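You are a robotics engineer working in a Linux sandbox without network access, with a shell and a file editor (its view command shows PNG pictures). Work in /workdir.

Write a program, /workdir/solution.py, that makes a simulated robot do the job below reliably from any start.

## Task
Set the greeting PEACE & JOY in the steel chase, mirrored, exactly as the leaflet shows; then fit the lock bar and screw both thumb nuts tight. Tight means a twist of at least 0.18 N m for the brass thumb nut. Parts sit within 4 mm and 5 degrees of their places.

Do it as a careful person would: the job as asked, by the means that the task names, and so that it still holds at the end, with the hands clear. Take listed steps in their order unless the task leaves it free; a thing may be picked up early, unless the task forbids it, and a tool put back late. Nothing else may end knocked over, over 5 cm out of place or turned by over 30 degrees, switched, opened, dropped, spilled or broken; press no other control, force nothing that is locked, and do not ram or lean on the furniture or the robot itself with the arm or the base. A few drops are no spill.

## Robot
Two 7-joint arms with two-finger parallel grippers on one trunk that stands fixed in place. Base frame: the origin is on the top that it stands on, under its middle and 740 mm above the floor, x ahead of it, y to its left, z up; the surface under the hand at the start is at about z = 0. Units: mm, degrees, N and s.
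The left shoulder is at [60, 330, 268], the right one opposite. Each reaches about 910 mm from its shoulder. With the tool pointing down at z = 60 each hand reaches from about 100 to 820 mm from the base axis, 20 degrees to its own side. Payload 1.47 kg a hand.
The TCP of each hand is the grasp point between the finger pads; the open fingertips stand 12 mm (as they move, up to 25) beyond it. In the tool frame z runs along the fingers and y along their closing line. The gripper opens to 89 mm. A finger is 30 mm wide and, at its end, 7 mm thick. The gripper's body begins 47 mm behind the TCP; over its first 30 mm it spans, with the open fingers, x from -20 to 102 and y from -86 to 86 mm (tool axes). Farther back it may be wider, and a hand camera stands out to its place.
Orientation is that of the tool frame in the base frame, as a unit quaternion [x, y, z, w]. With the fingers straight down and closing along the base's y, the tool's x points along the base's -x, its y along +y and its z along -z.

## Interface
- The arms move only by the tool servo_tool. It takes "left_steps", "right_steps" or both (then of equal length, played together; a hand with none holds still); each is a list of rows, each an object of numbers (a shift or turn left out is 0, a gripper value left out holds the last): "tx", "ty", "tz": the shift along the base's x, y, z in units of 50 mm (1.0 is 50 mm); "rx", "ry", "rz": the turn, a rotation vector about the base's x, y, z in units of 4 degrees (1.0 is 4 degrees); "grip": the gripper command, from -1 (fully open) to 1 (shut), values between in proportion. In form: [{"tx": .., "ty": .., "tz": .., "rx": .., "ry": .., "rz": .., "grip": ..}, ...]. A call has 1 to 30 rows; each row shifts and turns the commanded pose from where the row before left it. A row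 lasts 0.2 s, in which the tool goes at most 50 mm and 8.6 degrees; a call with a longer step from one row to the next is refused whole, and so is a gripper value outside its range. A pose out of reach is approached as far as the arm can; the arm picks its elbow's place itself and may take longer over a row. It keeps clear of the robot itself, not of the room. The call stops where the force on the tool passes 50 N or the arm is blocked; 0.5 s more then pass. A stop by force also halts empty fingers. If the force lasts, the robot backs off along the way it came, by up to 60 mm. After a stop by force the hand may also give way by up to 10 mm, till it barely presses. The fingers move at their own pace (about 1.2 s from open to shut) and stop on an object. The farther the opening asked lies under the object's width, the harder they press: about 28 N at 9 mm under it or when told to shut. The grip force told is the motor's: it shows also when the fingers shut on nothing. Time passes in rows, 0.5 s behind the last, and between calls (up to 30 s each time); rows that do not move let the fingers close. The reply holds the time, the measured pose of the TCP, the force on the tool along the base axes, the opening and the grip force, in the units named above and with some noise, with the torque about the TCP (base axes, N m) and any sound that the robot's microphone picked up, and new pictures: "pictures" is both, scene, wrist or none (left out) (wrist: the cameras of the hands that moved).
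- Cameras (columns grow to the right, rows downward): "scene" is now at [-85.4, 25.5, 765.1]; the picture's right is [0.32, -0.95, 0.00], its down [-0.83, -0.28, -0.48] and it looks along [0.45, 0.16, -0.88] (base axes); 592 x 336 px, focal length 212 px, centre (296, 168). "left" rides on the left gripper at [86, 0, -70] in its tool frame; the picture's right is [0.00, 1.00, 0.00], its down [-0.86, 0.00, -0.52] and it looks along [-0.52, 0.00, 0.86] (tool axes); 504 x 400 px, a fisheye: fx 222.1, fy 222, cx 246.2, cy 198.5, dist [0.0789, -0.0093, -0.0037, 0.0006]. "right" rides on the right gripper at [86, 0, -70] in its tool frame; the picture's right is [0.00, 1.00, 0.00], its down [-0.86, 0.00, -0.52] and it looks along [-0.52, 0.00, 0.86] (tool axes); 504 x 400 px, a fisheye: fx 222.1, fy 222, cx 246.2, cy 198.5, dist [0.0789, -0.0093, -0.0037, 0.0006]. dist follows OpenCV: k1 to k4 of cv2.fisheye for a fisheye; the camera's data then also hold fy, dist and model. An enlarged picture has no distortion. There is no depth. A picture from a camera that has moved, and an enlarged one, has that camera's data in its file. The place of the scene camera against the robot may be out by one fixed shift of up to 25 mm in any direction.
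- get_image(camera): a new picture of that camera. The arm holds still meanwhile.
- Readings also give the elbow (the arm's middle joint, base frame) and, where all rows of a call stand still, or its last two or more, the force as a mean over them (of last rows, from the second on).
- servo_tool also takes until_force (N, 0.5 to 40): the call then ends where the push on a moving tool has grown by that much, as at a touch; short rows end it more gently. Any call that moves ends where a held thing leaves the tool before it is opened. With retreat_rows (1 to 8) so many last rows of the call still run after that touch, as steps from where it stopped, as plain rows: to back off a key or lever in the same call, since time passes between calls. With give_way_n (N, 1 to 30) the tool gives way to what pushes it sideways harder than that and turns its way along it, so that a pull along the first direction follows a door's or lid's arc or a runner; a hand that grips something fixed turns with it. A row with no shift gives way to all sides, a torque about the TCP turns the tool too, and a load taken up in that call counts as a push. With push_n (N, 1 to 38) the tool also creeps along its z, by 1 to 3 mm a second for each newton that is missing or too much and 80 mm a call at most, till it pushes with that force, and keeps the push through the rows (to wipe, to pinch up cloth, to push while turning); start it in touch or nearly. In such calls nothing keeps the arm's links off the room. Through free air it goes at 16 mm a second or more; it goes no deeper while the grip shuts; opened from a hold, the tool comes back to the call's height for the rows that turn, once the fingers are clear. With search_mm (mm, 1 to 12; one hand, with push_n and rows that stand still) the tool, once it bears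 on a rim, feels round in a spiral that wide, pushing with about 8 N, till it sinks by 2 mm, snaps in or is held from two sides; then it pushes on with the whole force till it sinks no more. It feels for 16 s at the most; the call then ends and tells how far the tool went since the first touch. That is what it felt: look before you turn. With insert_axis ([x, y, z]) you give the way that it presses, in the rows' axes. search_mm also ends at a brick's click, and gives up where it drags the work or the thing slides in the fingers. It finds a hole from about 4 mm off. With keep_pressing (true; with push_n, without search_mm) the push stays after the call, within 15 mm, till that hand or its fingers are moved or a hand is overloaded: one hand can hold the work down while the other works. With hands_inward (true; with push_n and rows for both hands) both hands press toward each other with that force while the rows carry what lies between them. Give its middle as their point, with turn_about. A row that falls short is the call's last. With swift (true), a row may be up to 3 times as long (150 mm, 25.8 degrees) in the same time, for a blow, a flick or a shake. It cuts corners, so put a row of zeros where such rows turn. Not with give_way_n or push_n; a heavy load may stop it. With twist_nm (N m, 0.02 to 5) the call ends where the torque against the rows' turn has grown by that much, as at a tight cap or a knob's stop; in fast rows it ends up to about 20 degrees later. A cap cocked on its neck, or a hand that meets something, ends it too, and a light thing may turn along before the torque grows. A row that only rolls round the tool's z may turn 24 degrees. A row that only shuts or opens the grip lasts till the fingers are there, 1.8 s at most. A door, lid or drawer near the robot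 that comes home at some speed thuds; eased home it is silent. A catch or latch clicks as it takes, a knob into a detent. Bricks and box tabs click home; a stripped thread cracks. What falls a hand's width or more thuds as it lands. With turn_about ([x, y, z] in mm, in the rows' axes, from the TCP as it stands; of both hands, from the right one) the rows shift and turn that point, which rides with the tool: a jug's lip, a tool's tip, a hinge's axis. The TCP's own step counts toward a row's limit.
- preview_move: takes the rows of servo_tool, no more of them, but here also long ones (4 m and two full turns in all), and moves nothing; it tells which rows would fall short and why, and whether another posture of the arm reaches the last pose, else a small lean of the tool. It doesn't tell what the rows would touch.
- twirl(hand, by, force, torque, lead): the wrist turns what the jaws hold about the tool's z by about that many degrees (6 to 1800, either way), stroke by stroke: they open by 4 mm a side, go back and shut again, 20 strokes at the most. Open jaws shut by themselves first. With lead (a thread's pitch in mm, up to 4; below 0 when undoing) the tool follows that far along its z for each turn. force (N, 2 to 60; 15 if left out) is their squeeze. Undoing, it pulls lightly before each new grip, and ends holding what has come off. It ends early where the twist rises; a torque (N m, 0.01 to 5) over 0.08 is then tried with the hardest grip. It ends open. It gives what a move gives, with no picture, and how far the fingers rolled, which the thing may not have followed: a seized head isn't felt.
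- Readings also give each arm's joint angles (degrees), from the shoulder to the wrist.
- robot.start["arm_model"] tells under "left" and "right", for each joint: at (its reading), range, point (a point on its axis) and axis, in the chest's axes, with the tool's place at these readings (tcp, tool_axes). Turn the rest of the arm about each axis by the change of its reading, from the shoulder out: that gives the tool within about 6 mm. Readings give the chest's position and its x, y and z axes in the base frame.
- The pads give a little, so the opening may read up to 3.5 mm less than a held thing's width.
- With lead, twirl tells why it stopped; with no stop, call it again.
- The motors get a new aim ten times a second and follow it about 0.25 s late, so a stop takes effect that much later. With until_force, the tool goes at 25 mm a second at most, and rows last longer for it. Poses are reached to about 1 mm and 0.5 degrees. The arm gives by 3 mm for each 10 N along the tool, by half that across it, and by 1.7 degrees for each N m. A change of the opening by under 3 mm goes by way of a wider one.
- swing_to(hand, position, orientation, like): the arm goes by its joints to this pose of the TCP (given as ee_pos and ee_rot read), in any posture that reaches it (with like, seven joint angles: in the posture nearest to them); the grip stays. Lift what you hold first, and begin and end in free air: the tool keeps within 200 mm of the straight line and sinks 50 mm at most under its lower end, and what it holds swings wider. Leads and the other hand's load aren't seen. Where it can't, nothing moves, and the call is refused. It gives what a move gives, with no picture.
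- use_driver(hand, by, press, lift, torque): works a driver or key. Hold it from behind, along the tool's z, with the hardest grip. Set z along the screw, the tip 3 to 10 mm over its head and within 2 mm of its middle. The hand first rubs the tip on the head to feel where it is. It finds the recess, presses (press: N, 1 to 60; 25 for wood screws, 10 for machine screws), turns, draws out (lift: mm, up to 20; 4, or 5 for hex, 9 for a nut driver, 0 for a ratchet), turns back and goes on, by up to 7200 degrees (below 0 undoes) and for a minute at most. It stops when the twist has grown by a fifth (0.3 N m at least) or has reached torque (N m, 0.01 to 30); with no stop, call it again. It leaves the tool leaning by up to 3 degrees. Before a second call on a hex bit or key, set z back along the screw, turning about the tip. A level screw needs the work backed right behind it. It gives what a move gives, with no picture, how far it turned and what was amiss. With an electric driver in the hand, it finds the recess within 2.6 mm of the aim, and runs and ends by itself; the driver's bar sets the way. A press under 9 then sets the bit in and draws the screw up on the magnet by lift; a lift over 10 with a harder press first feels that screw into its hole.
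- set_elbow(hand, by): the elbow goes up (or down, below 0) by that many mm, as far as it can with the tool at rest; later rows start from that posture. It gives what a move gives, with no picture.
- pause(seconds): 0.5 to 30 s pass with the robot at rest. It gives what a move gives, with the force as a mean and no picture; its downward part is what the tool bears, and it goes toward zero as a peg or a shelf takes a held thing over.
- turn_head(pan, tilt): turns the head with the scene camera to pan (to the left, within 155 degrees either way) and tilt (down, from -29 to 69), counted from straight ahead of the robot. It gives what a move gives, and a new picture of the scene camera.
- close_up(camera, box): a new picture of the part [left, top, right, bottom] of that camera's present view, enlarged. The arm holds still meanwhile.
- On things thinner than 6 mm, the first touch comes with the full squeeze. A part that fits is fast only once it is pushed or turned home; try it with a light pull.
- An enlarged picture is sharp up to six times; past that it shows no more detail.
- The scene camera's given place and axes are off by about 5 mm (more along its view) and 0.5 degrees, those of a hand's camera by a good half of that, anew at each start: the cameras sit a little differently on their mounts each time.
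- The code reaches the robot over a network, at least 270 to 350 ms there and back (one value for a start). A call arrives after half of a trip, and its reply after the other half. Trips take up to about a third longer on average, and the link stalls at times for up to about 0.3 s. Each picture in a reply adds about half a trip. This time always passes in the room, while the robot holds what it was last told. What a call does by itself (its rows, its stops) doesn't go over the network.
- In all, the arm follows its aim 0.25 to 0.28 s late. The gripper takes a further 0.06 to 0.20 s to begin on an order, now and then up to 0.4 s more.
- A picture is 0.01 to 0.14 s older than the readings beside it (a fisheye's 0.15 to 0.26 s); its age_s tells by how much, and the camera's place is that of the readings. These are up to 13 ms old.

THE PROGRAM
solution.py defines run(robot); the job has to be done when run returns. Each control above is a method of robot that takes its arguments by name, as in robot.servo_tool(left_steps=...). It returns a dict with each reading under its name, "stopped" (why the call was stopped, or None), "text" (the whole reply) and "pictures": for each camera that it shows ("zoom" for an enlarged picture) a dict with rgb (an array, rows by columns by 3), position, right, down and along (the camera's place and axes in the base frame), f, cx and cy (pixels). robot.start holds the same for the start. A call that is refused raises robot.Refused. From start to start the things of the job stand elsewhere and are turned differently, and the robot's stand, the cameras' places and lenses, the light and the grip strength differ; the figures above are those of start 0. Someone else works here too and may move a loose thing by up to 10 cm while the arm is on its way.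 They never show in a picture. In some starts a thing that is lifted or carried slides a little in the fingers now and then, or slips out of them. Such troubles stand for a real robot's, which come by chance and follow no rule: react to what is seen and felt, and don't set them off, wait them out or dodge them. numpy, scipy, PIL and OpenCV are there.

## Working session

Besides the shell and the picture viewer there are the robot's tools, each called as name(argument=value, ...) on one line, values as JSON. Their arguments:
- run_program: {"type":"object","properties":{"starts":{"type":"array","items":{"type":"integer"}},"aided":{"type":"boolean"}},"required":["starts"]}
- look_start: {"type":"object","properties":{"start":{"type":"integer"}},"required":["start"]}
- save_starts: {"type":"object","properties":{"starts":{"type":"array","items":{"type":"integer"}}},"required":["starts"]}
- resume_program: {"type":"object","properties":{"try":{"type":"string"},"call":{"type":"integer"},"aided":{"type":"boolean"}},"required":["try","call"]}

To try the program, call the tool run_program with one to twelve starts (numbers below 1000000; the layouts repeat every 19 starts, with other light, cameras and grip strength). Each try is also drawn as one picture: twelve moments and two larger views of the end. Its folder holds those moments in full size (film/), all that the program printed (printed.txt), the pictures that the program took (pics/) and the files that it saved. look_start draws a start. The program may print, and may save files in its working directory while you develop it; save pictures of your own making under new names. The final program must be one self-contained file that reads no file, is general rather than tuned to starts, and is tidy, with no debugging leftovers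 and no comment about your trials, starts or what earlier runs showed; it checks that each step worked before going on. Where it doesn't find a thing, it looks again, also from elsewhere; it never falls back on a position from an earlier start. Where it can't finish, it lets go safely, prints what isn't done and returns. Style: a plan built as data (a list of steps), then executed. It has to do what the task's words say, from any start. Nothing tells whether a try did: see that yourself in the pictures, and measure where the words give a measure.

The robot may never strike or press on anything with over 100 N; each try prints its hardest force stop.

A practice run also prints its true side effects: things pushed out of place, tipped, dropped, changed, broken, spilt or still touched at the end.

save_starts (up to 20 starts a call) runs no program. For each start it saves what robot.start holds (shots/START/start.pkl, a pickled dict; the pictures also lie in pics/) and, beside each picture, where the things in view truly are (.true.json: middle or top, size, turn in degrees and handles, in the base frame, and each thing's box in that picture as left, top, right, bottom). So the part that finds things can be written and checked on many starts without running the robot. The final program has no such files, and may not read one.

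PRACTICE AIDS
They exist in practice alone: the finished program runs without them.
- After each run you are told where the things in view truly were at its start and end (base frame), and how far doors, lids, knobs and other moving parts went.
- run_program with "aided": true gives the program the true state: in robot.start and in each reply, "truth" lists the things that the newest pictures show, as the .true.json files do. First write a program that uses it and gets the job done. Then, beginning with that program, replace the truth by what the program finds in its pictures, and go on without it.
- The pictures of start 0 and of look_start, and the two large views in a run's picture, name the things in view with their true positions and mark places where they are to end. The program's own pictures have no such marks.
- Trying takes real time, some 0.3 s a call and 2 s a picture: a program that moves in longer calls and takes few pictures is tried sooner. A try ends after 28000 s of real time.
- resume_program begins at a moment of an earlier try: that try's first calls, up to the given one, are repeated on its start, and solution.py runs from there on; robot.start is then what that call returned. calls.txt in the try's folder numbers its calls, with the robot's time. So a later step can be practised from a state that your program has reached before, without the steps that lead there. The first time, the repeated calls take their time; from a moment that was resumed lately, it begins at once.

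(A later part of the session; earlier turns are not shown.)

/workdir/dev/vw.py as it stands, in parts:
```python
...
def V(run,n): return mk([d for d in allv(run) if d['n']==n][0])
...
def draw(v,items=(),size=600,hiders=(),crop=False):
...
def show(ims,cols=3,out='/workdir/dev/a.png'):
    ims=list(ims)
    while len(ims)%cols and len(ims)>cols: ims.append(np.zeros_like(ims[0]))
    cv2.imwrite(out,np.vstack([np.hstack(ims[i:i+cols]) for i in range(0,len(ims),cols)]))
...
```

run_program(starts=[17,18,13,14,0,4], aided=true)

```text
start 17: the program ran to its end; ended at 733 s after 543 calls; force stops 0; side effects: none; picture: runs/016_start17/film.png
truly, at the start (base frame, mm): steel type chase middle [288.0, 255.0, 16.0], turned -83.0 degrees; red star type middle [139.0, 4.0, 12.0], turned -113.0 degrees; letter e type middle [148.0, 463.0, 12.0], turned -106.0 degrees; letter c type middle [462.0, 73.0, 12.0], turned -83.0 degrees; letter a type middle [361.0, 541.0, 12.0], turned -89.0 degrees; letter e type middle [324.0, -28.0, 12.0], turned -102.0 degrees; letter p type middle [271.0, 446.0, 12.0], turned -109.0 degrees; red star type middle [422.0, 563.0, 12.0], turned -56.0 degrees; grey spacer middle [388.0, 454.0, 10.0], turned -114.0 degrees; green tree type middle [386.0, -21.0, 12.0], turned -56.0 degrees; letter y type middle [129.0, 400.0, 12.0], turned -98.0 degrees; letter o type middle [131.0, 206.0, 12.0], turned -134.0 degrees; letter j type middle [297.0, 519.0, 12.0], turned -90.0 degrees; ampersand type middle [287.0, 71.0, 12.0], turned -94.0 degrees; grey spacer middle [350.0, 92.0, 10.0], turned -81.0 degrees; alloy lock bar middle [417.0, 317.0, 6.0], turned -15.0 degrees
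truly, at the end (base frame, mm): steel type chase middle [288.0, 255.0, 16.0], turned -83.0 degrees; red star type middle [325.0, 188.0, 20.0], turned -83.0 degrees; letter e type middle [318.0, 239.0, 20.0], turned -83.0 degrees; letter c type middle [312.0, 297.0, 20.0], turned -83.0 degrees; letter a type middle [315.0, 267.0, 20.0], turned -83.0 degrees; letter e type middle [309.0, 321.0, 20.0], turned -83.0 degrees; letter p type middle [321.0, 216.0, 20.0], turned -83.0 degrees; red star type middle [306.0, 347.0, 20.0], turned -83.0 degrees; grey spacer middle [388.0, 454.0, 10.0], turned -114.0 degrees; green tree type middle [253.0, 318.0, 20.0], turned -83.0 degrees; letter y type middle [129.0, 400.0, 12.0], turned -98.0 degrees; letter o type middle [131.0, 206.0, 12.0], turned -134.0 degrees; letter j type middle [297.0, 519.0, 12.0], turned -90.0 degrees; ampersand type middle [287.0, 71.0, 12.0], turned -94.0 degrees; grey spacer middle [249.0, 343.0, 18.0], turned -83.0 degrees; alloy lock bar middle [417.0, 317.0, 6.0], turned -15.0 degrees
#69 set star as block 1 of line 1: the star slipped out of the fingers
#275 set E as block 5 of line 1: the E is not where it should be
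#471 set Y as block 3 of line 2: neither hand can bring the Y to its place
#479 set Y as block 3 of line 2: neither hand can bring the Y to its place
#487 set Y as block 3 of line 2: neither hand can bring the Y to its place
#495 set Y as block 3 of line 2: neither hand can bring the Y to its place
#503 set Y as block 3 of line 2: neither hand can bring the Y to its place
#511 set Y as block 3 of line 2: neither hand can bring the Y to its place
#519 set Y as block 3 of line 2: neither hand can bring the Y to its place
#527 set Y as block 3 of line 2: neither hand can bring the Y to its place
#535 set Y as block 3 of line 2: neither hand can bring the Y to its place
#543 set Y as block 3 of line 2: neither hand can bring the Y to its place
#543 Not done: set Y as block 3 of line 2; set O as block 4 of line 2; set J as block 5 of line 2; set & as block 6 of line 2; set spacer as bloc

start 18: the program ran to its end; ended at 1154 s after 648 calls; force stops 0; side effects: none; picture: runs/016_start18/film.png
truly, at the start (base frame, mm): steel type chase middle [294.0, 270.0, 16.0], turned -80.0 degrees; red star type middle [165.0, 45.0, 12.0], turned -96.0 degrees; letter e type middle [275.0, 464.0, 12.0], turned -94.0 degrees; letter c type middle [416.0, 72.0, 12.0], turned -94.0 degrees; letter a type middle [358.0, 523.0, 12.0], turned -97.0 degrees; letter e type middle [247.0, -19.0, 12.0], turned -124.0 degrees; letter p type middle [335.0, 462.0, 12.0], turned -94.0 degrees; red star type middle [453.0, 551.0, 12.0], turned -99.0 degrees; grey spacer middle [402.0, 455.0, 10.0], turned -96.0 degrees; green tree type middle [374.0, -26.0, 12.0], turned -91.0 degrees; letter y type middle [201.0, 496.0, 12.0], turned -57.0 degrees; letter o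 type middle [228.0, 83.0, 12.0], turned -114.0 degrees; letter j type middle [230.0, 550.0, 12.0], turned -116.0 degrees; ampersand type middle [289.0, 65.0, 12.0], turned -93.0 degrees; grey spacer middle [362.0, 100.0, 10.0], turned -92.0 degrees; alloy lock bar middle [430.0, 355.0, 6.0], turned -3.0 degrees
truly, at the end (base frame, mm): steel type chase middle [294.0, 270.0, 16.0], turned -80.0 degrees; red star type middle [307.0, 363.0, 20.0], turned -80.0 degrees; letter e type middle [325.0, 256.0, 20.0], turned -80.0 degrees; letter c type middle [315.0, 313.0, 20.0], turned -80.0 degrees; letter a type middle [321.0, 284.0, 20.0], turned -80.0 degrees; letter e type middle [311.0, 337.0, 20.0], turned -80.0 degrees; letter p type middle [330.0, 233.0, 20.0], turned -80.0 degrees; red star type middle [334.0, 206.0, 20.0], turned -80.0 degrees; grey spacer middle [279.0, 194.0, 18.0], turned -80.0 degrees; green tree type middle [255.0, 330.0, 20.0], turned -80.0 degrees; letter y type middle [259.0, 304.0, 20.0], turned -80.0 degrees; letter o type middle [264.0, 274.0, 20.0], turned -80.0 degrees; letter j type middle [269.0, 250.0, 20.0], turned -80.0 degrees; ampersand type middle [274.0, 223.0, 20.0], turned -80.0 degrees; grey spacer middle [250.0, 356.0, 18.0], turned -80.0 degrees; alloy lock bar middle [311.0, 170.0, 14.0], turned -80.0 degrees
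#91 set E as block 2 of line 1: the E is not where it should be
#648 Done: the greeting is set and locked.

start 13: the program ran to its end; ended at 1204 s after 688 calls; force stops 0; side effects: none; picture: runs/016_start13/film.png
truly, at the start (base frame, mm): steel type chase middle [236.0, 255.0, 16.0], turned -83.0 degrees; red star type middle [152.0, 6.0, 12.0], turned -107.0 degrees; letter e type middle [236.0, 452.0, 12.0], turned -82.0 degrees; letter c type middle [436.0, 60.0, 12.0], turned -116.0 degrees; letter a type middle [361.0, 521.0, 12.0], turned -82.0 degrees; letter e type middle [292.0, -6.0, 12.0], turned -94.0 degrees; letter p type middle [325.0, 431.0, 12.0], turned -79.0 degrees; red star type middle [474.0, 536.0, 12.0], turned -52.0 degrees; grey spacer middle [417.0, 439.0, 10.0], turned -78.0 degrees; green tree type middle [349.0, -26.0, 12.0], turned -93.0 degrees; letter y type middle [107.0, 425.0, 12.0], turned -53.0 degrees; letter o type middle [89.0, 156.0, 12.0], turned -103.0 degrees; letter j type middle [259.0, 498.0, 12.0], turned -119.0 degrees; ampersand type middle [328.0, 76.0, 12.0], turned -82.0 degrees; grey spacer middle [409.0, 159.0, 10.0], turned -62.0 degrees; alloy lock bar middle [398.0, 337.0, 6.0], turned 12.0 degrees
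truly, at the end (base frame, mm): steel type chase middle [236.0, 255.0, 16.0], turned -83.0 degrees; red star type middle [252.0, 348.0, 20.0], turned -83.0 degrees; letter e type middle [266.0, 240.0, 20.0], turned -83.0 degrees; letter c type middle [259.0, 297.0, 20.0], turned -83.0 degrees; letter a type middle [263.0, 268.0, 20.0], turned -83.0 degrees; letter e type middle [256.0, 322.0, 20.0], turned -83.0 degrees; letter p type middle [269.0, 217.0, 20.0], turned -83.0 degrees; red star type middle [272.0, 189.0, 20.0], turned -83.0 degrees; grey spacer middle [216.0, 180.0, 18.0], turned -83.0 degrees; green tree type middle [199.0, 318.0, 20.0], turned -83.0 degrees; letter y type middle [203.0, 291.0, 20.0], turned -83.0 degrees; letter o type middle [206.0, 261.0, 20.0], turned -83.0 degrees; letter j type middle [209.0, 237.0, 20.0], turned -83.0 degrees; ampersand type middle [212.0, 210.0, 20.0], turned -83.0 degrees; grey spacer middle [196.0, 343.0, 18.0], turned -83.0 degrees; alloy lock bar middle [247.0, 155.0, 14.0], turned -83.0 degrees
#688 Done: the greeting is set and locked.

start 14: the program ran to its end; ended at 1442 s after 874 calls; force stops 0; side effects: none; picture: runs/016_start14/film.png
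truly, at the start (base frame, mm): steel type chase middle [241.0, 231.0, 16.0], turned -87.0 degrees; red star type middle [187.0, 61.0, 12.0], turned -81.0 degrees; letter e type middle [196.0, 394.0, 12.0], turned -92.0 degrees; letter c type middle [417.0, 53.0, 12.0], turned -121.0 degrees; letter a type middle [343.0, 411.0, 12.0], turned -101.0 degrees; letter e type middle [264.0, -19.0, 12.0], turned -92.0 degrees; letter p type middle [272.0, 407.0, 12.0], turned -93.0 degrees; red star type middle [497.0, 415.0, 12.0], turned -108.0 degrees; grey spacer middle [422.0, 365.0, 10.0], turned -92.0 degrees; green tree type middle [400.0, -15.0, 12.0], turned -63.0 degrees; letter y type middle [218.0, 449.0, 12.0], turned -87.0 degrees; letter o type middle [115.0, 66.0, 12.0], turned -114.0 degrees; letter j type middle [245.0, 495.0, 12.0], turned -73.0 degrees; ampersand type middle [283.0, 30.0, 12.0], turned -80.0 degrees; grey spacer middle [341.0, 43.0, 10.0], turned -78.0 degrees; alloy lock bar middle [347.0, 276.0, 6.0], turned 5.0 degrees
truly, at the end (base frame, mm): steel type chase middle [240.0, 231.0, 16.0], turned -87.0 degrees; red star type middle [265.0, 323.0, 20.0], turned -87.0 degrees; letter e type middle [269.0, 214.0, 20.0], turned -87.0 degrees; letter c type middle [267.0, 272.0, 20.0], turned -87.0 degrees; letter a type middle [268.0, 242.0, 20.0], turned -87.0 degrees; letter e type middle [265.0, 296.0, 20.0], turned -87.0 degrees; letter p type middle [270.0, 190.0, 20.0], turned -87.0 degrees; red star type middle [272.0, 163.0, 20.0], turned -87.0 degrees; grey spacer middle [208.0, 322.0, 18.0], turned -87.0 degrees; green tree type middle [209.0, 297.0, 20.0], turned -87.0 degrees; letter y type middle [210.0, 269.0,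 20.0], turned -87.0 degrees; letter o type middle [211.0, 239.0, 20.0], turned -87.0 degrees; letter j type middle [213.0, 215.0, 20.0], turned -87.0 degrees; ampersand type middle [214.0, 188.0, 20.0], turned -87.0 degrees; grey spacer middle [215.0, 158.0, 18.0], turned -87.0 degrees; alloy lock bar middle [245.0, 130.0, 14.0], turned -88.0 degrees
#535 fit the lock bar: the bar does not sit in its place
#556 stand up what has fallen: the bar is not squarely between the fingers
#588 stand up what has fallen: the bar is not squarely between the fingers
#670 fit the lock bar: the bar slipped out of the fingers
#874 Done: the greeting is set and locked.

start 0: the program ran to its end; ended at 537 s after 437 calls; force stops 0; side effects: none; picture: runs/016_start0/film.png
truly, at the start (base frame, mm): steel type chase middle [274.0, 219.0, 16.0], turned -103.0 degrees; red star type middle [145.0, -51.0, 12.0], turned -89.0 degrees; letter e type middle [201.0, 441.0, 12.0], turned -65.0 degrees; letter c type middle [443.0, 72.0, 12.0], turned -87.0 degrees; letter a type middle [345.0, 487.0, 12.0], turned -87.0 degrees; letter e type middle [266.0, -80.0, 12.0], turned -91.0 degrees; letter p type middle [279.0, 410.0, 12.0], turned -136.0 degrees; red star type middle [539.0, 364.0, 12.0], turned -92.0 degrees; grey spacer middle [364.0, 398.0, 10.0], turned -91.0 degrees; green tree type middle [358.0, -60.0, 12.0], turned -52.0 degrees; letter y type middle [145.0, 384.0, 12.0], turned -84.0 degrees; letter o type middle [172.0, 24.0, 12.0], turned -65.0 degrees; letter j type middle [267.0, 462.0, 12.0], turned -82.0 degrees; ampersand type middle [282.0, 40.0, 12.0], turned -96.0 degrees; grey spacer middle [339.0, 19.0, 10.0], turned -76.0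 degrees; alloy lock bar middle [423.0, 318.0, 6.0], turned 7.0 degrees
truly, at the end (base frame, mm): steel type chase middle [274.0, 219.0, 16.0], turned -103.0 degrees; red star type middle [286.0, 144.0, 20.0], turned -103.0 degrees; letter e type middle [297.0, 195.0, 20.0], turned -103.0 degrees; letter c type middle [310.0, 251.0, 20.0], turned -103.0 degrees; letter a type middle [303.0, 222.0, 20.0], turned -103.0 degrees; letter e type middle [316.0, 275.0, 20.0], turned -103.0 degrees; letter p type middle [292.0, 172.0, 20.0], turned -103.0 degrees; red star type middle [321.0, 301.0, 20.0], turned -103.0 degrees; grey spacer middle [364.0, 398.0, 10.0], turned -91.0 degrees; green tree type middle [261.0, 290.0, 20.0], turned -103.0 degrees; letter y type middle [145.0, 384.0, 12.0], turned -84.0 degrees; letter o type middle [172.0, 24.0, 12.0], turned -65.0 degrees; letter j type middle [267.0, 462.0, 12.0], turned -82.0 degrees; ampersand type middle [282.0, 40.0, 12.0], turned -96.0 degrees; grey spacer middle [266.0, 315.0, 18.0], turned -103.0 degrees; alloy lock bar middle [423.0, 318.0, 6.0], turned 7.0 degrees
#147 set A as block 4 of line 1: the A is not where it should be
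#383 set Y as block 3 of line 2: neither hand can bring the Y to its place
#389 set Y as block 3 of line 2: neither hand can bring the Y to its place
#395 set Y as block 3 of line 2: neither hand can bring the Y to its place
#401 set Y as block 3 of line 2: neither hand can bring the Y to its place
#407 set Y as block 3 of line 2: neither hand can bring the Y to its place
#413 set Y as block 3 of line 2: neither hand can bring the Y to its place
#419 set Y as block 3 of line 2: neither hand can bring the Y to its place
#425 set Y as block 3 of line 2: neither hand can bring the Y to its place
#431 set Y as block 3 of line 2: neither hand can bring the Y to its place
#437 set Y as block 3 of line 2: neither hand can bring the Y to its place
#437 Not done: set Y as block 3 of line 2; set O as block 4 of line 2; set J as block 5 of line 2; set & as block 6 of line 2; set spacer as bloc

start 4: the program ran to its end; ended at 1260 s after 696 calls; force stops 0; side effects: none; picture: runs/016_start4/film.png
truly, at the start (base frame, mm): steel type chase middle [252.0, 167.0, 16.0], turned -84.0 degrees; red star type middle [183.0, -87.0, 12.0], turned -84.0 degrees; letter e type middle [76.0, 219.0, 12.0], turned -112.0 degrees; letter c type middle [426.0, 17.0, 12.0], turned -97.0 degrees; letter a type middle [354.0, 401.0, 12.0], turned -90.0 degrees; letter e type middle [241.0, -82.0, 12.0], turned -89.0 degrees; letter p type middle [284.0, 341.0, 12.0], turned -101.0 degrees; red star type middle [425.0, 404.0, 12.0], turned -59.0 degrees; grey spacer middle [359.0, 334.0, 10.0], turned -84.0 degrees; green tree type middle [360.0, -78.0, 12.0], turned -61.0 degrees; letter y type middle [177.0, 393.0, 12.0], turned -84.0 degrees; letter o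 type middle [82.0, 88.0, 12.0], turned -73.0 degrees; letter j type middle [272.0, 455.0, 12.0], turned -51.0 degrees; ampersand type middle [283.0, -21.0, 12.0], turned -65.0 degrees; grey spacer middle [364.0, -3.0, 10.0], turned -110.0 degrees; alloy lock bar middle [422.0, 284.0, 6.0], turned 2.0 degrees
truly, at the end (base frame, mm): steel type chase middle [252.0, 167.0, 16.0], turned -84.0 degrees; red star type middle [287.0, 101.0, 20.0], turned -84.0 degrees; letter e type middle [282.0, 152.0, 20.0], turned -84.0 degrees; letter c type middle [276.0, 209.0, 20.0], turned -84.0 degrees; letter a type middle [279.0, 179.0, 20.0], turned -84.0 degrees; letter e type middle [273.0, 234.0, 20.0], turned -84.0 degrees; letter p type middle [284.0, 128.0, 20.0], turned -84.0 degrees; red star type middle [271.0, 260.0, 20.0], turned -84.0 degrees; grey spacer middle [231.0, 92.0, 18.0], turned -83.0 degrees; green tree type middle [216.0, 230.0, 20.0], turned -84.0 degrees; letter y type middle [219.0, 203.0, 20.0], turned -84.0 degrees; letter o type middle [223.0, 174.0, 20.0], turned -84.0 degrees; letter j type middle [225.0, 149.0, 20.0], turned -84.0 degrees; ampersand type middle [228.0, 122.0, 20.0], turned -84.0 degrees; grey spacer middle [214.0, 256.0, 18.0], turned -84.0 degrees; alloy lock bar middle [262.0, 66.0, 14.0], turned -84.0 degrees
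#500 set spacer as block 7 of line 2: the spacer slipped out of the fingers
#696 Done: the greeting is set and locked.
```

```bash
cd /workdir/runs; grep -A12 "== set Y" 016_start17/out.txt | head -16 | cut -c1-330; echo; grep -A10 "== set Y" 016_start0/out.txt | head -12 | cut -c1-330; cat 015_start17/printed.txt | head -30
```

```text
== set Y as block 3 of line 2 cpu 36
#461 t681 R go.move [7] (380.7 72.8 170.3|-113.7 -0.4 0.2)  w 45.4 F [0.3, -0.1, 0.2] J3 2 EY -240  
#462 t684 R go.move [6] (381.7 -123.9 218.1|-139.1 -0.1 -0.0)  w 45.4 F [0.6, -0.4, -0.3] J3 -9 EY -357  
#463 t686 R go.move [6] (300.4 -269.5 269.2|-165.1 -0.1 0.1)  w 45.4 F [0.5, 0.0, -0.8] J3 -10 EY -422  
#464   preview {'left_steps': 8} left hand would fall short: row 7, 8 (row 7: the arm would meet the robot's body; short by 75.0 mm and 0.0 degrees; no clear posture reaches the last pose from here)
#465   preview {'left_steps': 4} left hand would fall short: row 3, 4 (row 3: the arm would meet the robot's body; short by 38.0 mm and 0.0 degrees; no clear posture reaches the last pose from here; it does with the tool turned by [23.0, 16.0, -11.0] degrees about the base axes)
#466   preview {'left_steps': 7} left hand would fall short: row 6, 7 (row 6: the arm would meet the robot's body; short by 75.0 mm and 0.0 degrees; no clear posture reaches the last pose from here)
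#467   preview {'left_steps': 4} left hand would fall short: row 3, 4 (row 3: the arm would meet the robot's body; short by 78.0 mm and 0.0 degrees; no clear posture reaches the last pose from here)
#468   preview {'left_steps': 7} left hand would fall short: row 6, 7 (row 6: the arm would meet the robot's body; short by 68.0 mm and 0.0 degrees; no clear posture reaches the last pose from here)
#469   preview {'left_steps': 9} left hand would fall short: row 8, 9 (row 8: the arm would meet the robot's body; short by 30.0 mm and 0.0 degrees; no clear posture reaches the last pose from here; it does with the tool turned by [-19.0, 17.0, -15.0] degrees about the base axes)
#470   preview {'left_steps': 7} left hand would fall short: row 6, 7 (row 6: the arm would meet the robot's body; short by 53.0 mm and 0.0 degrees; no clear posture reaches the last pose from here)
#471   preview {'left_steps': 4} left hand would fall short: row 3, 4 (row 3: the arm would meet the robot's body; short by 31.0 mm and 0.0 degrees; no clear posture reaches the last pose from here; it does with the tool turned by [3.0, 21.0, -21.0] degrees about the base axes)
PRINT set Y as block 3 of line 2: neither hand can bring the Y to its place
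== set Y as block 3 of line 2 cpu 38
#472   preview {'left_steps': 8} left hand would fall short: row 7, 8 (row 7: the arm would meet the robot's body; short by 75.0 mm and 0.0 degrees; no clear posture reaches the last pose from here)
#473   preview {'left_steps': 4} left hand would fall short: row 3, 4 (row 3: the arm would meet the robot's body; short by 38.0 mm and 0.0 degrees; no clear posture reaches the last pose from here; it does with the tool turned by [23.0, 16.0, -11.0] degrees about the base axes)

== set Y as block 3 of line 2 cpu 21
#374 t495 R go.move [6] (368.9 77.5 164.0|-123.0 -0.1 -0.1)  w 44.8 F [-0.5, -0.6, 0.3] J3 -32 EY -223  
#375 t498 R go.move [6] (379.4 -118.9 213.4|-144.3 -0.2 0.2)  w 44.8 F [0.6, 0.6, 0.1] J3 -39 EY -401  
#376 t500 R go.move [6] (300.7 -271.5 270.8|-164.9 0.1 0.2)  w 44.8 F [0.8, 0.1, -0.5] J3 -27 EY -515  
#377 t501 R go.raise_elbow [200] (300.8 -271.3 270.7|-164.9 0.1 0.2)  w 44.8 F [0.0, 0.0, -1.1] J3 -12 EY -436  right hand out of reach, approached as far as the arm can: row 1
#378   preview {'left_steps': 4} left hand would fall short: row 3, 4 (row 3: the arm would meet the robot's body; short by 50.0 mm and 0.0 degrees; no clear posture reaches the last pose from here; it does with the tool turned by [-16.0, -23.0, 11.0] degrees about the base axes)
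#379   preview {'left_steps': 8} left hand would fall short: row 7, 8 (row 7: the arm would meet the robot's body; short by 65.0 mm and 0.0 degrees; no clear posture reaches the last pose from here)
#380   preview {'left_steps': 8} left hand would fall short: row 7, 8 (row 7: the arm would meet the robot's body; short by 30.0 mm and 0.0 degrees; no clear posture reaches the last pose from here; it does with the tool turned by [-21.0, -2.0, 21.0] degrees about the base axes)
#381   preview {'left_steps': 8} left hand would fall short: row 7, 8 (row 7: the arm would meet the robot's body; short by 9.0 mm and 0.0 degrees; no clear posture reaches the last pose from here; it does with the tool turned by [-7.0, -1.0, 13.0] degrees about the base axes)
#382   preview {'left_steps': 7} left hand would fall short: row 5, 6, 7 (row 5: the arm would meet the robot's body; short by 63.0 mm and 6.0 degrees; no clear posture reaches the last pose from here)
#383   preview {'left_steps': 4} left hand would fall short: row 3, 4 (row 3: the arm would meet the robot's body; short by 34.0 mm and 0.0 degrees; no clear posture reaches the last pose from here; it does with the tool turned by [-12.0, -23.0, 15.0] degrees about the base axes)
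--
left (130.3 409.1 41.8|-98.0 -45.0 0.0) strain 0.76 spin 34 body1:22
left (138.4 398.7 42.2|172.0 -45.0 0.0) strain 0.80 spin -49 body2:43
left (145.2 397.7 28.7|-8.0 60.0 0.0) strain 0.79 spin 134 body2:25
left (131.2 415.8 28.4|82.0 60.0 -0.0) strain 0.88 spin -148 ok
left (112.8 402.3 28.7|172.0 60.0 0.0) strain 1.09 spin -62 body3:43
left (130.1 408.0 32.0|82.0 30.0 0.0) strain 0.94 spin -146 body2:35
left (130.5 410.5 31.9|82.0 45.0 0.0) strain 0.87 spin -147 ok
left (137.2 398.8 32.3|172.0 -30.0 0.0) strain 0.99 spin -50 body2:63
left (130.1 408.0 32.0|-98.0 -30.0 0.0) strain 0.94 spin 34 body1:43
left (137.2 398.8 32.3|-8.0 30.0 0.0) strain 0.99 spin 130 body2:63
left (139.8 398.5 32.3|-8.0 45.0 0.0) strain 0.80 spin 131 body2:40
90 -30 ['body2:63', 'body2:36', 'body1:33', 'ok', 'body2:6', 'body2:32']
90 45 ['body2:38', 'body2:18', 'ok', 'ok', 'ok', 'body2:17']
90 60 ['body2:25', 'body2:10', 'ok', 'ok', 'ok', 'body2:7']
110 -30 ['body2:27', 'ok', 'ok', 'ok', 'ok', 'ok']
110 45 ['body2:11', 'ok', 'ok', 'ok', 'ok', 'ok']
110 60 ['body1:40', 'ok', 'ok', 'ok', 'ok', 'ok']
```

```bash
cd /workdir/runs; awk '/== fit the lock bar/{f=1} f' 016_start14/out.txt | head -75 | cut -c1-230
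```

```text
== fit the lock bar cpu 21
#512 t687 L go.move [5] (349.1 279.6 117.4|94.8 0.2 0.3)  w 49.0 F [-0.4, -0.2, -0.2] J3 -31 EY 415  
#513 t688 L go.raise_elbow [200] (349.0 279.6 117.5|94.8 0.2 0.0)  w 49.0 F [-0.6, 0.0, 0.0] J3 -22 EY 394  left hand out of reach, approached as far as the arm can: row 1
#514 t689 L reach_for.grip [1] (349.0 279.6 117.5|94.8 0.2 0.0)  w 36.6 F [0.4, -0.1, -0.6] J3 -22 EY 394  
   v515 sees ['bar'] (347.0 276.4 0.0|4.6 0.0 0.0) d (-0.4 -0.2 0.0|0.0 0.0 0.0) a 0.85 
#516 t691 L reach_for.move [3] (345.9 275.0 55.9|94.3 -0.2 -0.0)  w 36.6 F [-0.3, 0.5, -0.5] J3 -24 EY 364  
#517 t692 L settle.move [1] (347.9 275.8 53.9|94.8 -0.1 -0.1)  w 36.6 F [0.6, 0.3, -0.6] J3 -24 EY 362  
#518 t694 L settle.move [1] (346.4 276.0 53.3|94.5 0.3 0.0)  w 36.6 F [1.0, -0.8, 0.5] J3 -25 EY 361  
#519 t696 L reach_for.feel [6, 3.0] (346.7 276.4 29.1|94.6 0.2 0.1)  w 36.6 F [-0.5, -0.1, 0.0] J3 -26 EY 345  
   v520 sees ['bar'] (347.1 275.9 0.0|4.5 0.0 0.0) d (0.1 -0.5 0.0|-0.0 0.0 0.0) a 0.94 
#521 t698 L pick.grip [1] (346.6 276.5 29.2|94.5 0.2 0.1)  w 27.9 F [-1.1, 0.2, 1.2] J3 -26 EY 345  
#522 t699 L pick.move [3] (346.8 275.6 71.9|94.5 0.2 0.2) load (-37.7 108.9 42.7|91.5 0.1 0.1) w 27.9 F [0.3, 0.3, -1.0] J3 -24 EY 374  
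#524 t702 L go.move [6] (306.3 193.5 72.0|48.9 -0.4 -0.0) load (42.2 63.8 42.8|45.9 -0.1 0.6) w 27.9 F [0.1, 0.8, -0.7] J3 -20 EY 381  
#525 t704 L go.move [6] (247.0 129.9 72.6|3.1 0.1 0.2) load (102.4 0.5 43.4|0.1 0.1 0.1) w 27.9 F [0.5, -0.2, -0.4] J3 -19 EY 399  
   v526 fit_held ['bar'] (247.3 130.5 42.9|-86.8 0.2 0.2) d (-0.4 0.8 -0.4|-0.2 -0.0 0.1) a 0.90 in chase (101.4 1.4 42.9|0.1 0.2 0.2)
   v526 fit_held bar d (-0.4 0.8 -0.4|-0.2 -0.0 0.1) a 0.90
#527 t706 L insert.move [1] (245.8 131.2 64.5|3.3 0.6 -0.3) load (100.9 -0.4 34.9|0.1 -0.4 -0.2) w 27.9 F [-0.2, 0.8, -1.4] J3 -20 EY 390  
#528 t707 L settle.move [1] (246.4 129.9 64.8|3.3 0.3 0.4) load (101.9 0.2 35.2|0.1 0.3 0.0) w 27.9 F [-0.6, -0.5, -2.6] J3 -19 EY 386  
#529 t708 L settle.move [1] (246.6 129.5 65.0|3.3 0.3 0.4) load (102.3 0.4 35.4|0.1 0.3 0.0) w 27.9 F [0.6, -0.1, -1.1] J3 -19 EY 386  
#530 t709 L settle.move [1] (247.0 130.9 64.9|3.3 0.1 -0.2) load (101.2 1.0 35.3|0.1 -0.3 0.2) w 27.9 F [0.3, 0.4, -0.7] J3 -19 EY 390  
#531 t712 L insert.feel [10, 3.0] (245.2 129.9 53.5|2.7 0.1 -0.1) load (102.1 -0.9 23.9|-0.5 -0.2 0.2) w 27.9 F [0.0, -0.3, 0.4] J3 -20 EY 376  
#532 t713 L release.grip [1] (245.2 130.0 53.4|2.7 0.1 -0.1)  w 37.2 F [-0.8, 0.0, 0.4] J3 -20 EY 376  
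#534 t715 L draw_back.move [3] (244.5 128.8 120.0|2.7 0.0 -0.2)  w 37.2 F [0.0, -0.4, 0.5] J3 -17 EY 436  
   v535 sees ['bar'] (241.9 130.0 19.3|-87.2 0.0 0.0) d (-0.4 -3.5 11.3|-0.3 0.0 0.0) a 0.80 in chase (101.7 -4.4 19.3|-0.3 0.0 0.0)
PRINT fit the lock bar: the bar does not sit in its place
== stand up what has fallen cpu 21
#537 t720 L go.move [7] (309.0 208.1 148.4|58.0 0.5 -0.1)  w 37.2 F [-0.2, 0.6, -0.3] J3 -18 EY 428  
#538 t722 L go.move [7] (341.9 306.7 175.7|112.8 0.0 0.3)  w 37.2 F [-0.6, -1.2, -1.2] J3 -17 EY 393  
#539 t724 L go.move [7] (335.9 411.3 206.8|167.8 -0.0 -0.1)  w 37.2 F [-0.2, -0.1, -0.6] J3 -16 EY 348  
#540 t726 L go.move [6] (298.6 495.3 228.8|-144.8 0.0 -0.0)  w 37.2 F [-0.2, 0.1, 0.1] J3 -16 EY 306  
#544 t730 R go.move [8] (341.1 -143.9 225.8|-103.8 -0.1 0.2)  w 44.7 F [-0.8, -0.2, -0.1] J3 -9 EY -395  
#545 t732 R go.move [7] (320.3 -5.7 184.5|-50.1 0.1 -0.2)  w 44.7 F [0.1, 0.0, -0.4] J3 -6 EY -322  
#546 t735 R go.move [7] (243.9 130.5 146.8|2.6 0.3 0.0)  w 44.7 F [0.2, -0.9, 0.2] J3 3 EY -235  
#547 t736 R reach_for.grip [1] (244.2 130.3 146.9|2.5 0.3 0.0)  w 36.7 F [0.0, -0.1, -0.8] J3 3 EY -236  
   v548 sees ['bar'] (242.3 129.9 19.3|-87.2 0.0 0.0) d (0.2 0.5 0.0|0.0 0.0 0.0) a 0.82 in chase (101.8 -4.0 19.3|-0.3 0.0 0.0)
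#549 t738 R reach_for.move [3] (241.8 129.0 81.1|2.9 -0.2 0.2)  w 36.7 F [0.1, -0.2, 0.1] J3 0 EY -203  
#550 t739 R settle.move [1] (242.5 129.6 81.4|2.9 -0.2 0.2)  w 36.7 F [-0.3, -0.4, -0.1] J3 0 EY -205  
#551 t740 R settle.move [1] (241.5 129.9 80.1|2.9 0.3 0.0)  w 36.7 F [-0.4, -0.5, 1.1] J3 0 EY -206  
#552 t741 R settle.move [1] (242.5 130.3 81.2|2.9 0.3 0.0)  w 36.7 F [-0.6, 0.5, -0.1] J3 0 EY -206  
#553 t743 R reach_for.feel [7, 3.0] (242.9 130.0 56.3|2.9 -0.3 -0.2)  w 36.7 F [0.1, -0.3, -0.8] J3 0 EY -191  
   v554 sees ['bar'] (242.2 129.7 19.3|-87.1 0.0 0.0) d (0.2 -0.1 0.0|0.0 0.0 0.0) a 0.73 in chase (102.0 -4.1 19.3|-0.3 0.0 0.0)
#555 t746 R pick.grip [1] (242.8 129.9 56.4|2.6 -0.3 -0.4)  w 0.0 F [-0.1, -0.7, 1.1] J3 0 EY -191  
#556 t747 R pick.grip [1] (242.8 129.9 56.2|2.6 -0.3 -0.4)  w 36.9 F [-0.4, 0.6, -0.2] J3 0 EY -191  
PRINT stand up what has fallen: the bar is not squarely between the fingers
== have the hands empty and up cpu 23
#558 t749 R draw_back.move [3] (242.9 129.0 121.8|2.8 -0.3 -0.2)  w 36.9 F [-0.5, -0.9, -0.4] J3 2 EY -225  
== find the chase and all parts cpu 23
#559 t751 R viewpoints.grip [1] (243.2 129.3 121.5|2.6 -0.3 -0.4)  w 49.0 F [0.6, 0.2, -0.4] J3 1 EY -222  
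#561 t752 R go.move [3] (241.7 128.9 229.2|-0.2 0.1 0.2)  w 49.0 F [0.3, -0.7, -0.2] J3 3 EY -260  
#563 t756 R viewpoints.grip [1] (241.6 129.4 229.2|-0.1 0.1 0.1)  w 49.0 F [0.4, -0.5, 0.4] J3 3 EY -260  
#565 t757 R go.move [3] (244.3 130.2 136.5|-0.1 0.1 0.1)  w 49.0 F [-0.2, -0.7, -0.2] J3 4 EY -232  
#567 t759 R viewpoints.grip [1] (244.3 129.9 136.2|-0.1 0.1 0.2)  w 49.0 F [0.2, -0.8, -0.5] J3 4 EY -232  
#569 t761 R go.move [6] (241.4 130.9 134.5|-43.4 0.0 -0.3)  w 49.0 F [0.7, -0.9, 0.7] J3 -4 EY -226  
#570 t763 R go.move [5] (241.4 129.0 135.9|-79.9 -0.2 0.1)  w 49.0 F [-0.7, 0.8, -0.8] J3 -6 EY -232  
#572 t765 R viewpoints.grip [1] (241.4 129.0 135.9|-80.0 -0.2 0.1)  w 49.0 F [-0.1, 0.1, 0.2] J3 -6 EY -232  
#574 t767 R go.move [6] (242.9 129.5 135.1|-123.5 -0.2 0.1)  w 49.0 F [0.4, -1.5, 0.4] J3 -8 EY -228  
#575 t769 R go.move [5] (241.5 129.9 134.3|-160.0 0.2 -0.1)  w 49.0 F [-0.3, -0.5, 0.2] J3 -16 EY -226  
   v566 sees ['nut'] (391.3 106.2 0.0|0.0 0.0 0.0) d (0.1 -0.3 0.0|0.0 0.0 0.0) a 0.80 
   v566 sees ['bar'] (245.0 130.4 19.6|-87.1 0.9 0.1) d (-0.6 2.9 0.4|0.1 0.9 0.1) a 0.87 in chase (101.4 -1.2 19.6|-0.2 0.9 0.1)
== stand up what has fallen cpu 25
#580 t774 R go.move [3] (245.5 129.7 146.5|-177.2 -0.1 -0.9)  w 49.0 F [-0.5, -0.9, -1.2] J3 -17 EY -231  
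#581 t776 R reach_for.grip [1] (245.6 129.8 147.1|-177.1 -0.1 -0.9)  w 36.9 F [-0.1, -0.2, -0.4] J3 -17 EY -231  
   v582 sees ['bar'] (244.8 130.2 19.6|-87.1 0.9 0.1) d (0.2 -0.3 0.0|-0.0 -0.0 0.0) a 0.89 in chase (101.6 -1.5 19.6|-0.2 0.9 0.1)
#583 t778 R reach_for.move [3] (243.7 128.5 82.7|-177.1 -0.1 -0.9)  w 36.9 F [0.8, 0.0, 0.2] J3 -15 EY -200  
#584 t779 R settle.move [1] (245.1 129.6 81.0|-177.1 0.3 -1.0)  w 36.9 F [-0.8, 0.4, -0.6] J3 -15 EY -200  
#585 t781 R reach_for.feel [7, 3.0] (244.1 129.0 56.2|-177.3 0.4 -1.0)  w 36.9 F [0.5, -0.6, -0.4] J3 -14 EY -186  
   v586 sees ['bar'] (244.7 130.0 19.6|-87.2 0.9 0.1) d (0.2 -0.1 0.0|-0.1 -0.0 0.0) a 0.83 in chase (101.8 -1.6 19.6|-0.3 0.9 0.1)
#587 t783 R pick.grip [1] (244.1 128.9 56.4|-177.1 0.0 -0.8)  w 0.0 F [0.7, -0.8, 3.1] J3 -14 EY -188  
#588 t785 R pick.grip [1] (244.0 128.8 56.3|-177.1 -0.1 -0.8)  w 37.0 F [-0.3, -0.1, -0.5] J3 -14 EY -188  
PRINT stand up what has fallen: the bar is not squarely between the fingers
== have the hands empty and up cpu 27
#590 t787 R draw_back.move [3] (243.8 129.7 121.4|-177.1 0.0 -0.8)  w 37.0 F [0.2, 1.0, 0.1] J3 -15 EY -220  
== find the chase and all parts cpu 27
#591 t788 R viewpoints.grip [1] (244.0 129.8 121.3|-177.1 -0.1 -0.8)  w 48.8 F [-0.8, -0.1, 0.0] J3 -15 EY -220  
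#593 t790 R go.move [3] (247.2 128.8 229.7|-179.9 0.3 0.0)  w 48.8 F [0.4, 0.3, -0.7] J3 -14 EY -256  
```

```bash
cd /workdir/runs; awk '/== fit the lock bar/{f=1} f' 016_start14/out.txt | sed -n '76,230p' | grep -v "go.move\|settle.move\|viewpoints.grip\|raise_elbow" | cut -c1-200 | head -70; cat ../dev/vw.py
```

```text
   v598 sees ['nut'] (390.9 106.1 0.0|0.0 0.0 0.0) d (-0.4 -0.1 0.0|0.0 0.0 0.0) a 0.80 
   v598 sees ['bar'] (245.0 130.5 19.7|-87.0 0.5 -0.2) d (-0.5 0.3 0.1|0.2 -0.4 -0.2) a 0.89 in chase (101.3 -1.3 19.7|-0.1 0.5 -0.2)
== stand up what has fallen cpu 30
#618 t823 L reach_for.grip [1] (252.0 131.8 143.4|-177.2 -15.4 -0.5)  w 37.2 F [-0.1, 0.0, 0.4] J3 18 EY 339  
   v619 sees ['bar'] (244.8 130.5 19.7|-87.0 0.5 -0.2) d (0.0 -0.2 -0.0|0.0 -0.0 -0.0) a 0.90 in chase (101.3 -1.5 19.7|-0.1 0.5 -0.2)
#620 t825 L reach_for.move [3] (253.2 129.0 79.2|-176.7 -15.2 -0.4)  w 37.2 F [0.0, -0.1, 0.3] J3 20 EY 317  
#622 t828 L reach_for.feel [7, 3.0] (244.3 129.7 54.7|-177.1 -15.2 -0.8)  w 37.2 F [-0.2, 0.7, -0.1] J3 21 EY 312  
   v623 sees ['bar'] (245.1 130.5 19.7|-87.2 0.5 -0.2) d (0.0 0.3 0.0|-0.2 0.0 0.0) a 0.87 in chase (101.4 -1.2 19.7|-0.3 0.5 -0.2)
#624 t831 L pick.grip [1] (244.6 129.7 55.0|-177.1 -15.2 -0.8)  w 28.0 F [-0.3, 1.4, 0.1] J3 21 EY 312  
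#625 t834 L pick.feel [9, 10] (244.2 129.7 79.1|-177.1 -15.2 -0.8) load (101.4 -1.6 43.8|-0.3 0.5 -0.2) w 28.0 F [0.6, 0.0, -0.8] J3 21 EY 322  
#626 t835 L pick.move [2] (244.0 130.5 98.8|-177.1 -15.2 -0.8) load (100.5 -1.8 63.5|-0.3 0.5 -0.2) w 28.0 F [0.0, -0.6, -1.5] J3 20 EY 330  
#629 t839 L put_down.move [3] (246.2 10.6 55.5|-176.8 -15.1 0.0) load (220.9 -6.0 20.2|0.3 -0.4 -0.1) w 28.0 F [-0.4, -0.7, -1.5] J3 28 EY 275  
#630 t841 L put_down.feel [7, 3.0] (244.7 8.7 38.8|-177.1 -15.2 -0.6) load (222.3 -7.7 3.5|-0.2 0.3 -0.2) w 28.0 F [-0.4, 0.6, -0.8] J3 28 EY 265  
#631 t843 L put_down.feel [5, 3.0] (243.5 9.1 35.2|-177.3 -14.7 -0.3) load (222.0 -8.6 -0.1|-0.3 -0.0 0.3) w 28.0 F [0.5, 0.5, 0.1] J3 28 EY 265  
#632 t844 L release.grip [1] (243.5 9.2 35.1|-177.2 -14.8 -0.2)  w 37.2 F [-0.5, 0.3, -0.4] J3 28 EY 266  
#634 t846 L draw_back.move [3] (250.7 8.0 99.0|-177.2 -14.7 -0.2)  w 37.2 F [-0.1, -0.1, -0.9] J3 28 EY 285  
   v635 sees ['bar'] (244.0 9.4 0.0|-87.1 0.0 0.0) d (0.2 -0.3 0.0|-0.1 0.0 0.0) a 0.91 
== find the chase and all parts cpu 32
   v643 sees ['bar'] (243.9 9.5 0.0|92.9 0.0 0.0) d (-0.0 0.0 0.0|0.0 0.0 0.0) a 0.94 
== fit the lock bar cpu 35
#660 t877 L reach_for.grip [1] (243.5 9.5 119.3|-176.9 0.1 0.2)  w 37.3 F [-0.2, -0.2, -0.6] J3 33 EY 311  
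   v661 sees ['bar'] (244.2 9.4 0.0|-87.1 0.0 0.0) d (0.1 0.3 0.0|-0.1 0.0 0.0) a 0.84 
#662 t879 L reach_for.move [3] (244.5 11.7 55.0|-177.4 -0.1 -0.1)  w 37.3 F [0.0, -0.3, -0.3] J3 34 EY 286  
#665 t884 L reach_for.feel [6, 3.0] (245.0 7.1 29.7|-177.3 0.1 0.3)  w 37.3 F [1.5, 0.3, -0.1] J3 32 EY 270  
   v666 sees ['bar'] (244.2 9.3 0.0|-87.2 0.0 0.0) d (0.1 -0.0 0.0|-0.0 0.0 0.0) a 0.89 
#667 t886 L pick.grip [1] (244.9 7.3 29.8|-177.3 0.1 0.3)  w 27.8 F [-0.7, 1.1, 1.8] J3 32 EY 270  
#668 t887 L pick.move [3] (244.8 8.4 71.7|-177.4 0.1 0.2) load (221.1 -8.7 41.9|-0.4 0.1 0.0) w 27.8 F [-0.3, -0.9, -2.2] J3 34 EY 290  
PRINT fit the lock bar: the bar slipped out of the fingers
== have the hands empty and up cpu 35
#671 t891 L release.grip [1] (246.6 129.4 72.5|-176.4 -0.0 0.0)  w 37.0 F [0.4, 0.1, -1.0] J3 24 EY 342  
#673 t893 L draw_back.move [4] (247.9 129.9 139.2|-176.4 0.1 0.1)  w 37.0 F [0.7, 0.6, -0.1] J3 20 EY 371  
== find the chase and all parts cpu 35
   v681 sees ['nut'] (346.0 167.2 0.0|0.0 0.0 0.0) d (-0.0 0.2 0.0|0.0 0.0 0.0) a 0.51 
   v681 sees ['nut'] (392.1 107.2 0.0|0.0 0.0 0.0) d (1.1 1.2 0.0|0.0 0.0 0.0) a 0.91 
   v681 sees ['bar'] (250.7 81.7 0.0|93.4 0.0 0.0) d (0.0 0.0 0.0|0.0 0.0 0.0) a 0.54 
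   v681 sees ['bar'] (245.7 134.0 41.5|-86.8 8.3 1.7) d (-2.2 0.3 -1.2|-0.4 8.1 1.8) a 0.24 in chase (97.8 -0.4 41.5|0.1 8.3 1.7)
   FALLEN [681, 686, 691] bar [250.8  82.3  15. ] False
   v695 sees ['nut'] (346.2 167.4 0.0|0.0 0.0 0.0) d (0.1 0.3 0.0|0.0 0.0 0.0) a 0.63 
   v695 sees ['bar'] (250.6 82.0 0.0|93.2 0.0 0.0) d (-0.0 0.0 0.0|0.0 0.0 0.0) a 0.90 
== fit the lock bar cpu 46
#711 t944 L reach_for.grip [1] (250.5 82.4 115.9|-176.7 -0.1 0.1)  w 37.0 F [-0.5, 0.3, 0.0] J3 25 EY 344  
   v712 sees ['bar'] (250.6 81.7 0.0|-86.8 0.0 0.0) d (0.2 0.0 0.0|-0.0 0.0 0.0) a 0.91 
#713 t946 L reach_for.move [3] (250.8 81.0 54.1|-176.8 -0.1 0.1)  w 37.0 F [0.2, 1.0, -0.2] J3 28 EY 305  
#715 t949 L reach_for.feel [6, 3.0] (249.6 82.3 26.1|-176.7 -0.3 -0.4)  w 37.0 F [-0.2, 0.7, 0.0] J3 30 EY 291  
   v716 sees ['bar'] (250.9 81.8 0.0|-86.8 0.0 0.0) d (-0.0 0.3 0.0|-0.1 0.0 0.0) a 0.89 
#717 t951 L pick.grip [1] (249.7 82.3 26.3|-176.7 -0.3 -0.4)  w 28.2 F [0.4, 1.3, -0.6] J3 30 EY 294  
#718 t952 L pick.move [3] (250.3 83.5 67.9|-176.7 -0.3 -0.4) load (149.1 2.7 41.6|0.1 0.0 -0.0) w 28.2 F [-0.1, -1.1, -1.4] J3 28 EY 317  
#721 t956 L put_down.move [3] (244.7 9.9 47.5|-176.4 -0.3 -0.1) load (222.4 -6.9 21.2|0.3 -0.2 -0.0) w 28.2 F [0.1, 1.0, -0.6] J3 34 EY 278  
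#722 t958 L put_down.feel [7, 3.0] (242.7 10.4 30.8|-176.6 -0.4 -0.7) load (221.6 -8.9 4.5|0.2 0.3 -0.1) w 28.2 F [0.2, -0.1, -1.1] J3 33 EY 271  
#723 t960 L put_down.feel [6, 3.0] (243.8 10.8 26.3|-176.7 -0.3 -0.2) load (221.4 -7.8 0.0|0.1 -0.1 -0.0) w 28.2 F [0.4, 0.6, -0.6] J3 32 EY 268  
#724 t962 L release.grip [1] (243.8 10.8 26.4|-176.7 -0.3 -0.2)  w 37.3 F [0.4, -0.1, 0.5] J3 32 EY 268  
#726 t963 L draw_back.move [3] (244.9 8.9 90.7|-176.7 -0.2 -0.1)  w 37.3 F [-0.4, -0.2, -0.6] J3 34 EY 296  
   v727 sees ['bar'] (244.7 10.7 0.0|-86.7 0.0 0.0) d (-0.5 -0.3 0.0|0.0 0.0 0.0) a 0.90 
#732 t967 L reach_for.grip [1] (244.2 11.1 120.2|-176.7 -0.3 -0.2)  w 37.3 F [0.1, 0.3, 0.0] J3 33 EY 310  
   v733 sees ['bar'] (244.7 10.7 0.0|-86.7 0.0 0.0) d (0.0 0.0 0.0|-0.0 0.0 0.0) a 0.92 
#734 t969 L reach_for.move [3] (245.0 11.7 54.6|-176.7 0.3 0.0)  w 37.3 F [-0.3, -0.7, 1.0] J3 35 EY 282  
#736 t972 L reach_for.feel [7, 3.0] (244.3 11.3 29.4|-176.7 -0.2 -0.1)  w 37.3 F [0.6, -1.0, 0.6] J3 34 EY 270  
   v737 sees ['bar'] (244.8 10.6 0.0|-86.8 0.0 0.0) d (0.1 0.0 0.0|-0.1 0.0 0.0) a 0.91 
#738 t974 L pick.grip [1] (244.3 11.3 29.3|-176.8 -0.2 -0.1)  w 28.1 F [-0.3, 0.6, -0.6] J3 34 EY 270  
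#739 t976 L pick.move [3] (243.1 11.0 72.0|-176.8 -0.2 -0.1) load (221.3 -9.2 42.7|0.1 0.0 0.0) w 28.1 F [-0.3, 0.3, -1.4] J3 36 EY 292  
   v742 fit_held ['bar'] (247.0 131.3 42.7|-87.2 -0.0 -0.4) d (-0.8 -0.3 -0.5|-0.0 -0.0 -0.4) a 0.86 in chase (100.7 0.7 42.7|-0.3 -0.0 -0.4)
   v742 fit_held bar d (-0.8 -0.3 -0.5|-0.0 -0.0 -0.4) a 0.86
#743 t980 L insert.move [1] (244.9 129.5 65.1|-176.8 0.2 -0.2) load (102.2 -0.4 35.3|0.2 0.1 0.1) w 28.1 F [0.5, -0.3, -1.0] J3 25 EY 338  
#747 t986 L insert.feel [10, 3.0] (245.8 130.2 54.1|-177.2 0.3 0.2) load (101.8 0.5 24.3|-0.3 -0.4 0.2) w 28.1 F [0.6, 0.2, -1.0] J3 26 EY 331  
#748 t987 L release.grip [1] (245.7 130.2 53.7|-177.2 0.3 0.2)  w 37.0 F [-0.7, 0.1, 0.7] J3 26 EY 331  
#750 t989 L draw_back.move [3] (245.5 130.0 119.7|-177.2 0.4 0.4)  w 37.0 F [0.4, -0.2, 0.1] J3 22 EY 370  
   v751 sees ['bar'] (245.9 129.7 6.6|-87.4 0.0 0.0) d (0.4 -0.4 -1.4|-0.5 0.0 0.0) a 0.94 in chase (102.2 0.2 6.6|-0.5 0.0 0.0)
== put the upper thumb nut on its stud cpu 48
#757 t997 L reach_for.grip [1] (392.1 106.4 129.2|59.9 0.1 -0.1)  w 34.4 F [-0.3, 0.5, 0.2] J3 0 EY 315  
   v758 sees ['nut'] (390.9 106.6 0.0|0.0 0.0 0.0) d (-1.1 -0.6 0.0|0.0 0.0 0.0) a 0.89 
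import sol,pickle,glob
from sol import *
np.set_printoptions(suppress=True,linewidth=200,precision=2)
_C={}
def allv(run):
    if run not in _C: _C[run]=pickle.load(open(glob.glob(f'/workdir/runs/{run}')[0]+'/views.pkl','rb'))
    return _C[run]
def mk(d):
    v=View(dict(rgb=cv2.imdecode(d['jpg'],1),f=d['f'],cx=d['c'][0],cy=d['c'][1]),d['tool'],d['opening'],d['mount']); v.d=d; v.n=d['n']; return v
def V(run,n): return mk([d for d in allv(run) if d['n']==n][0])
def P(T,tool=False):
    e=Rotation.from_matrix((T@DOWN if tool else T)[:3,:3]).as_euler('ZYX',degrees=True); return '(%.1f %.1f %.1f|%.1f %.1f %.1f)'%(*T[:3,3],*e)
def draw(v,items=(),size=600,hiders=(),crop=False):
    z=size/504; c0=np.array([252.,252.])
    ms=[(Match(v,SHAPES[k],q,1.2,[*v.fingers,*hiders]),q) for k,q in items]
    if crop and ms:
        px=v.project(Part(*items[0]).corners()); c0=(px.min(0)+px.max(0))/2; z=size/(np.ptp(px,axis=0).max()*1.5)
    im=cv2.warpAffine(v.rgb[...,::-1],np.array([[z,0,size/2-z*c0[0]],[0,z,size/2-z*c0[1]]]),(size,size),flags=cv2.INTER_CUBIC).clip(0,255).astype(np.uint8)
    for m,q in ms:
        if len(m.points):
            for u,hh in zip(v.project(transform(q,m.points)),m.hits(q)): cv2.circle(im,tuple(((u-c0)*z+size/2).round().astype(int).tolist()),1,(0,int(255*hh),int(255*(1-hh))),-1)
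    return im
def show(ims,cols=3,out='/workdir/dev/a.png'):
    ims=list(ims)
    while len(ims)%cols and len(ims)>cols: ims.append(np.zeros_like(ims[0]))
    cv2.imwrite(out,np.vstack([np.hstack(ims[i:i+cols]) for i in range(0,len(ims),cols)]))
import warnings; warnings.simplefilter('ignore')
NAMES={'star':'red star','tree':'green tree','spacer':'grey spacer','&':'ampersand','bar':'alloy','nut':'brass'}
def tru(d,kind,pt):
    c=[t for t in d['truth'] if t['name'].startswith(NAMES.get(kind,'letter '+kind.lower()+' '))]
    c=[t for t in c if all(k!=kind or np.linalg.norm(Part(k,p).middle-t['centre'])>8 for k,p in d['fitted']+d['loose'])]
    return min(c,key=lambda t:np.linalg.norm(t['centre']-pt)) if c else None
def falls(pat):
    for r in sorted(glob.glob('/workdir/runs/'+pat)):
        run=r.split('/')[-1]
        for d in allv(run):
            if 'fallen' in d:
                f=d['fallen']; yield run,d,f,[V(run,n) for n in f['ns']],[Box(*b) for b in f['boxes']],tru(d,f['kind'],f['point'])
def crop(v,pt,r,size,items=(),hiders=()):
    c0=v.project(np.array(pt,float)); z=size/(2*r*v.scale(np.array(pt,float)))
    im=cv2.warpAffine(v.rgb[...,::-1],np.array([[z,0,size/2-z*c0[0]],[0,z,size/2-z*c0[1]]]),(size,size),flags=cv2.INTER_CUBIC).clip(0,255).astype(np.uint8)
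    for k,q in items:
        if q is None: continue
        m=Match(v,SHAPES[k],q,1.2,[*v.fingers,*hiders])
        if len(m.points):
            for u,hh in zip(v.project(transform(q,m.points)),m.hits(q)): cv2.circle(im,tuple(((u-c0)*z+size/2).round().astype(int).tolist()),1,(0,int(255*hh),int(255*(1-hh))),-1)
    return im
```

```bash
cd /workdir/dev; cat > t.py <<'EOF'
from vw import *
r='016_start14'
show([draw(V(r,n),size=440) for n in (526,535,566,571,576,751)])
EOF
python3 t.py
```

```text
(no output)
```

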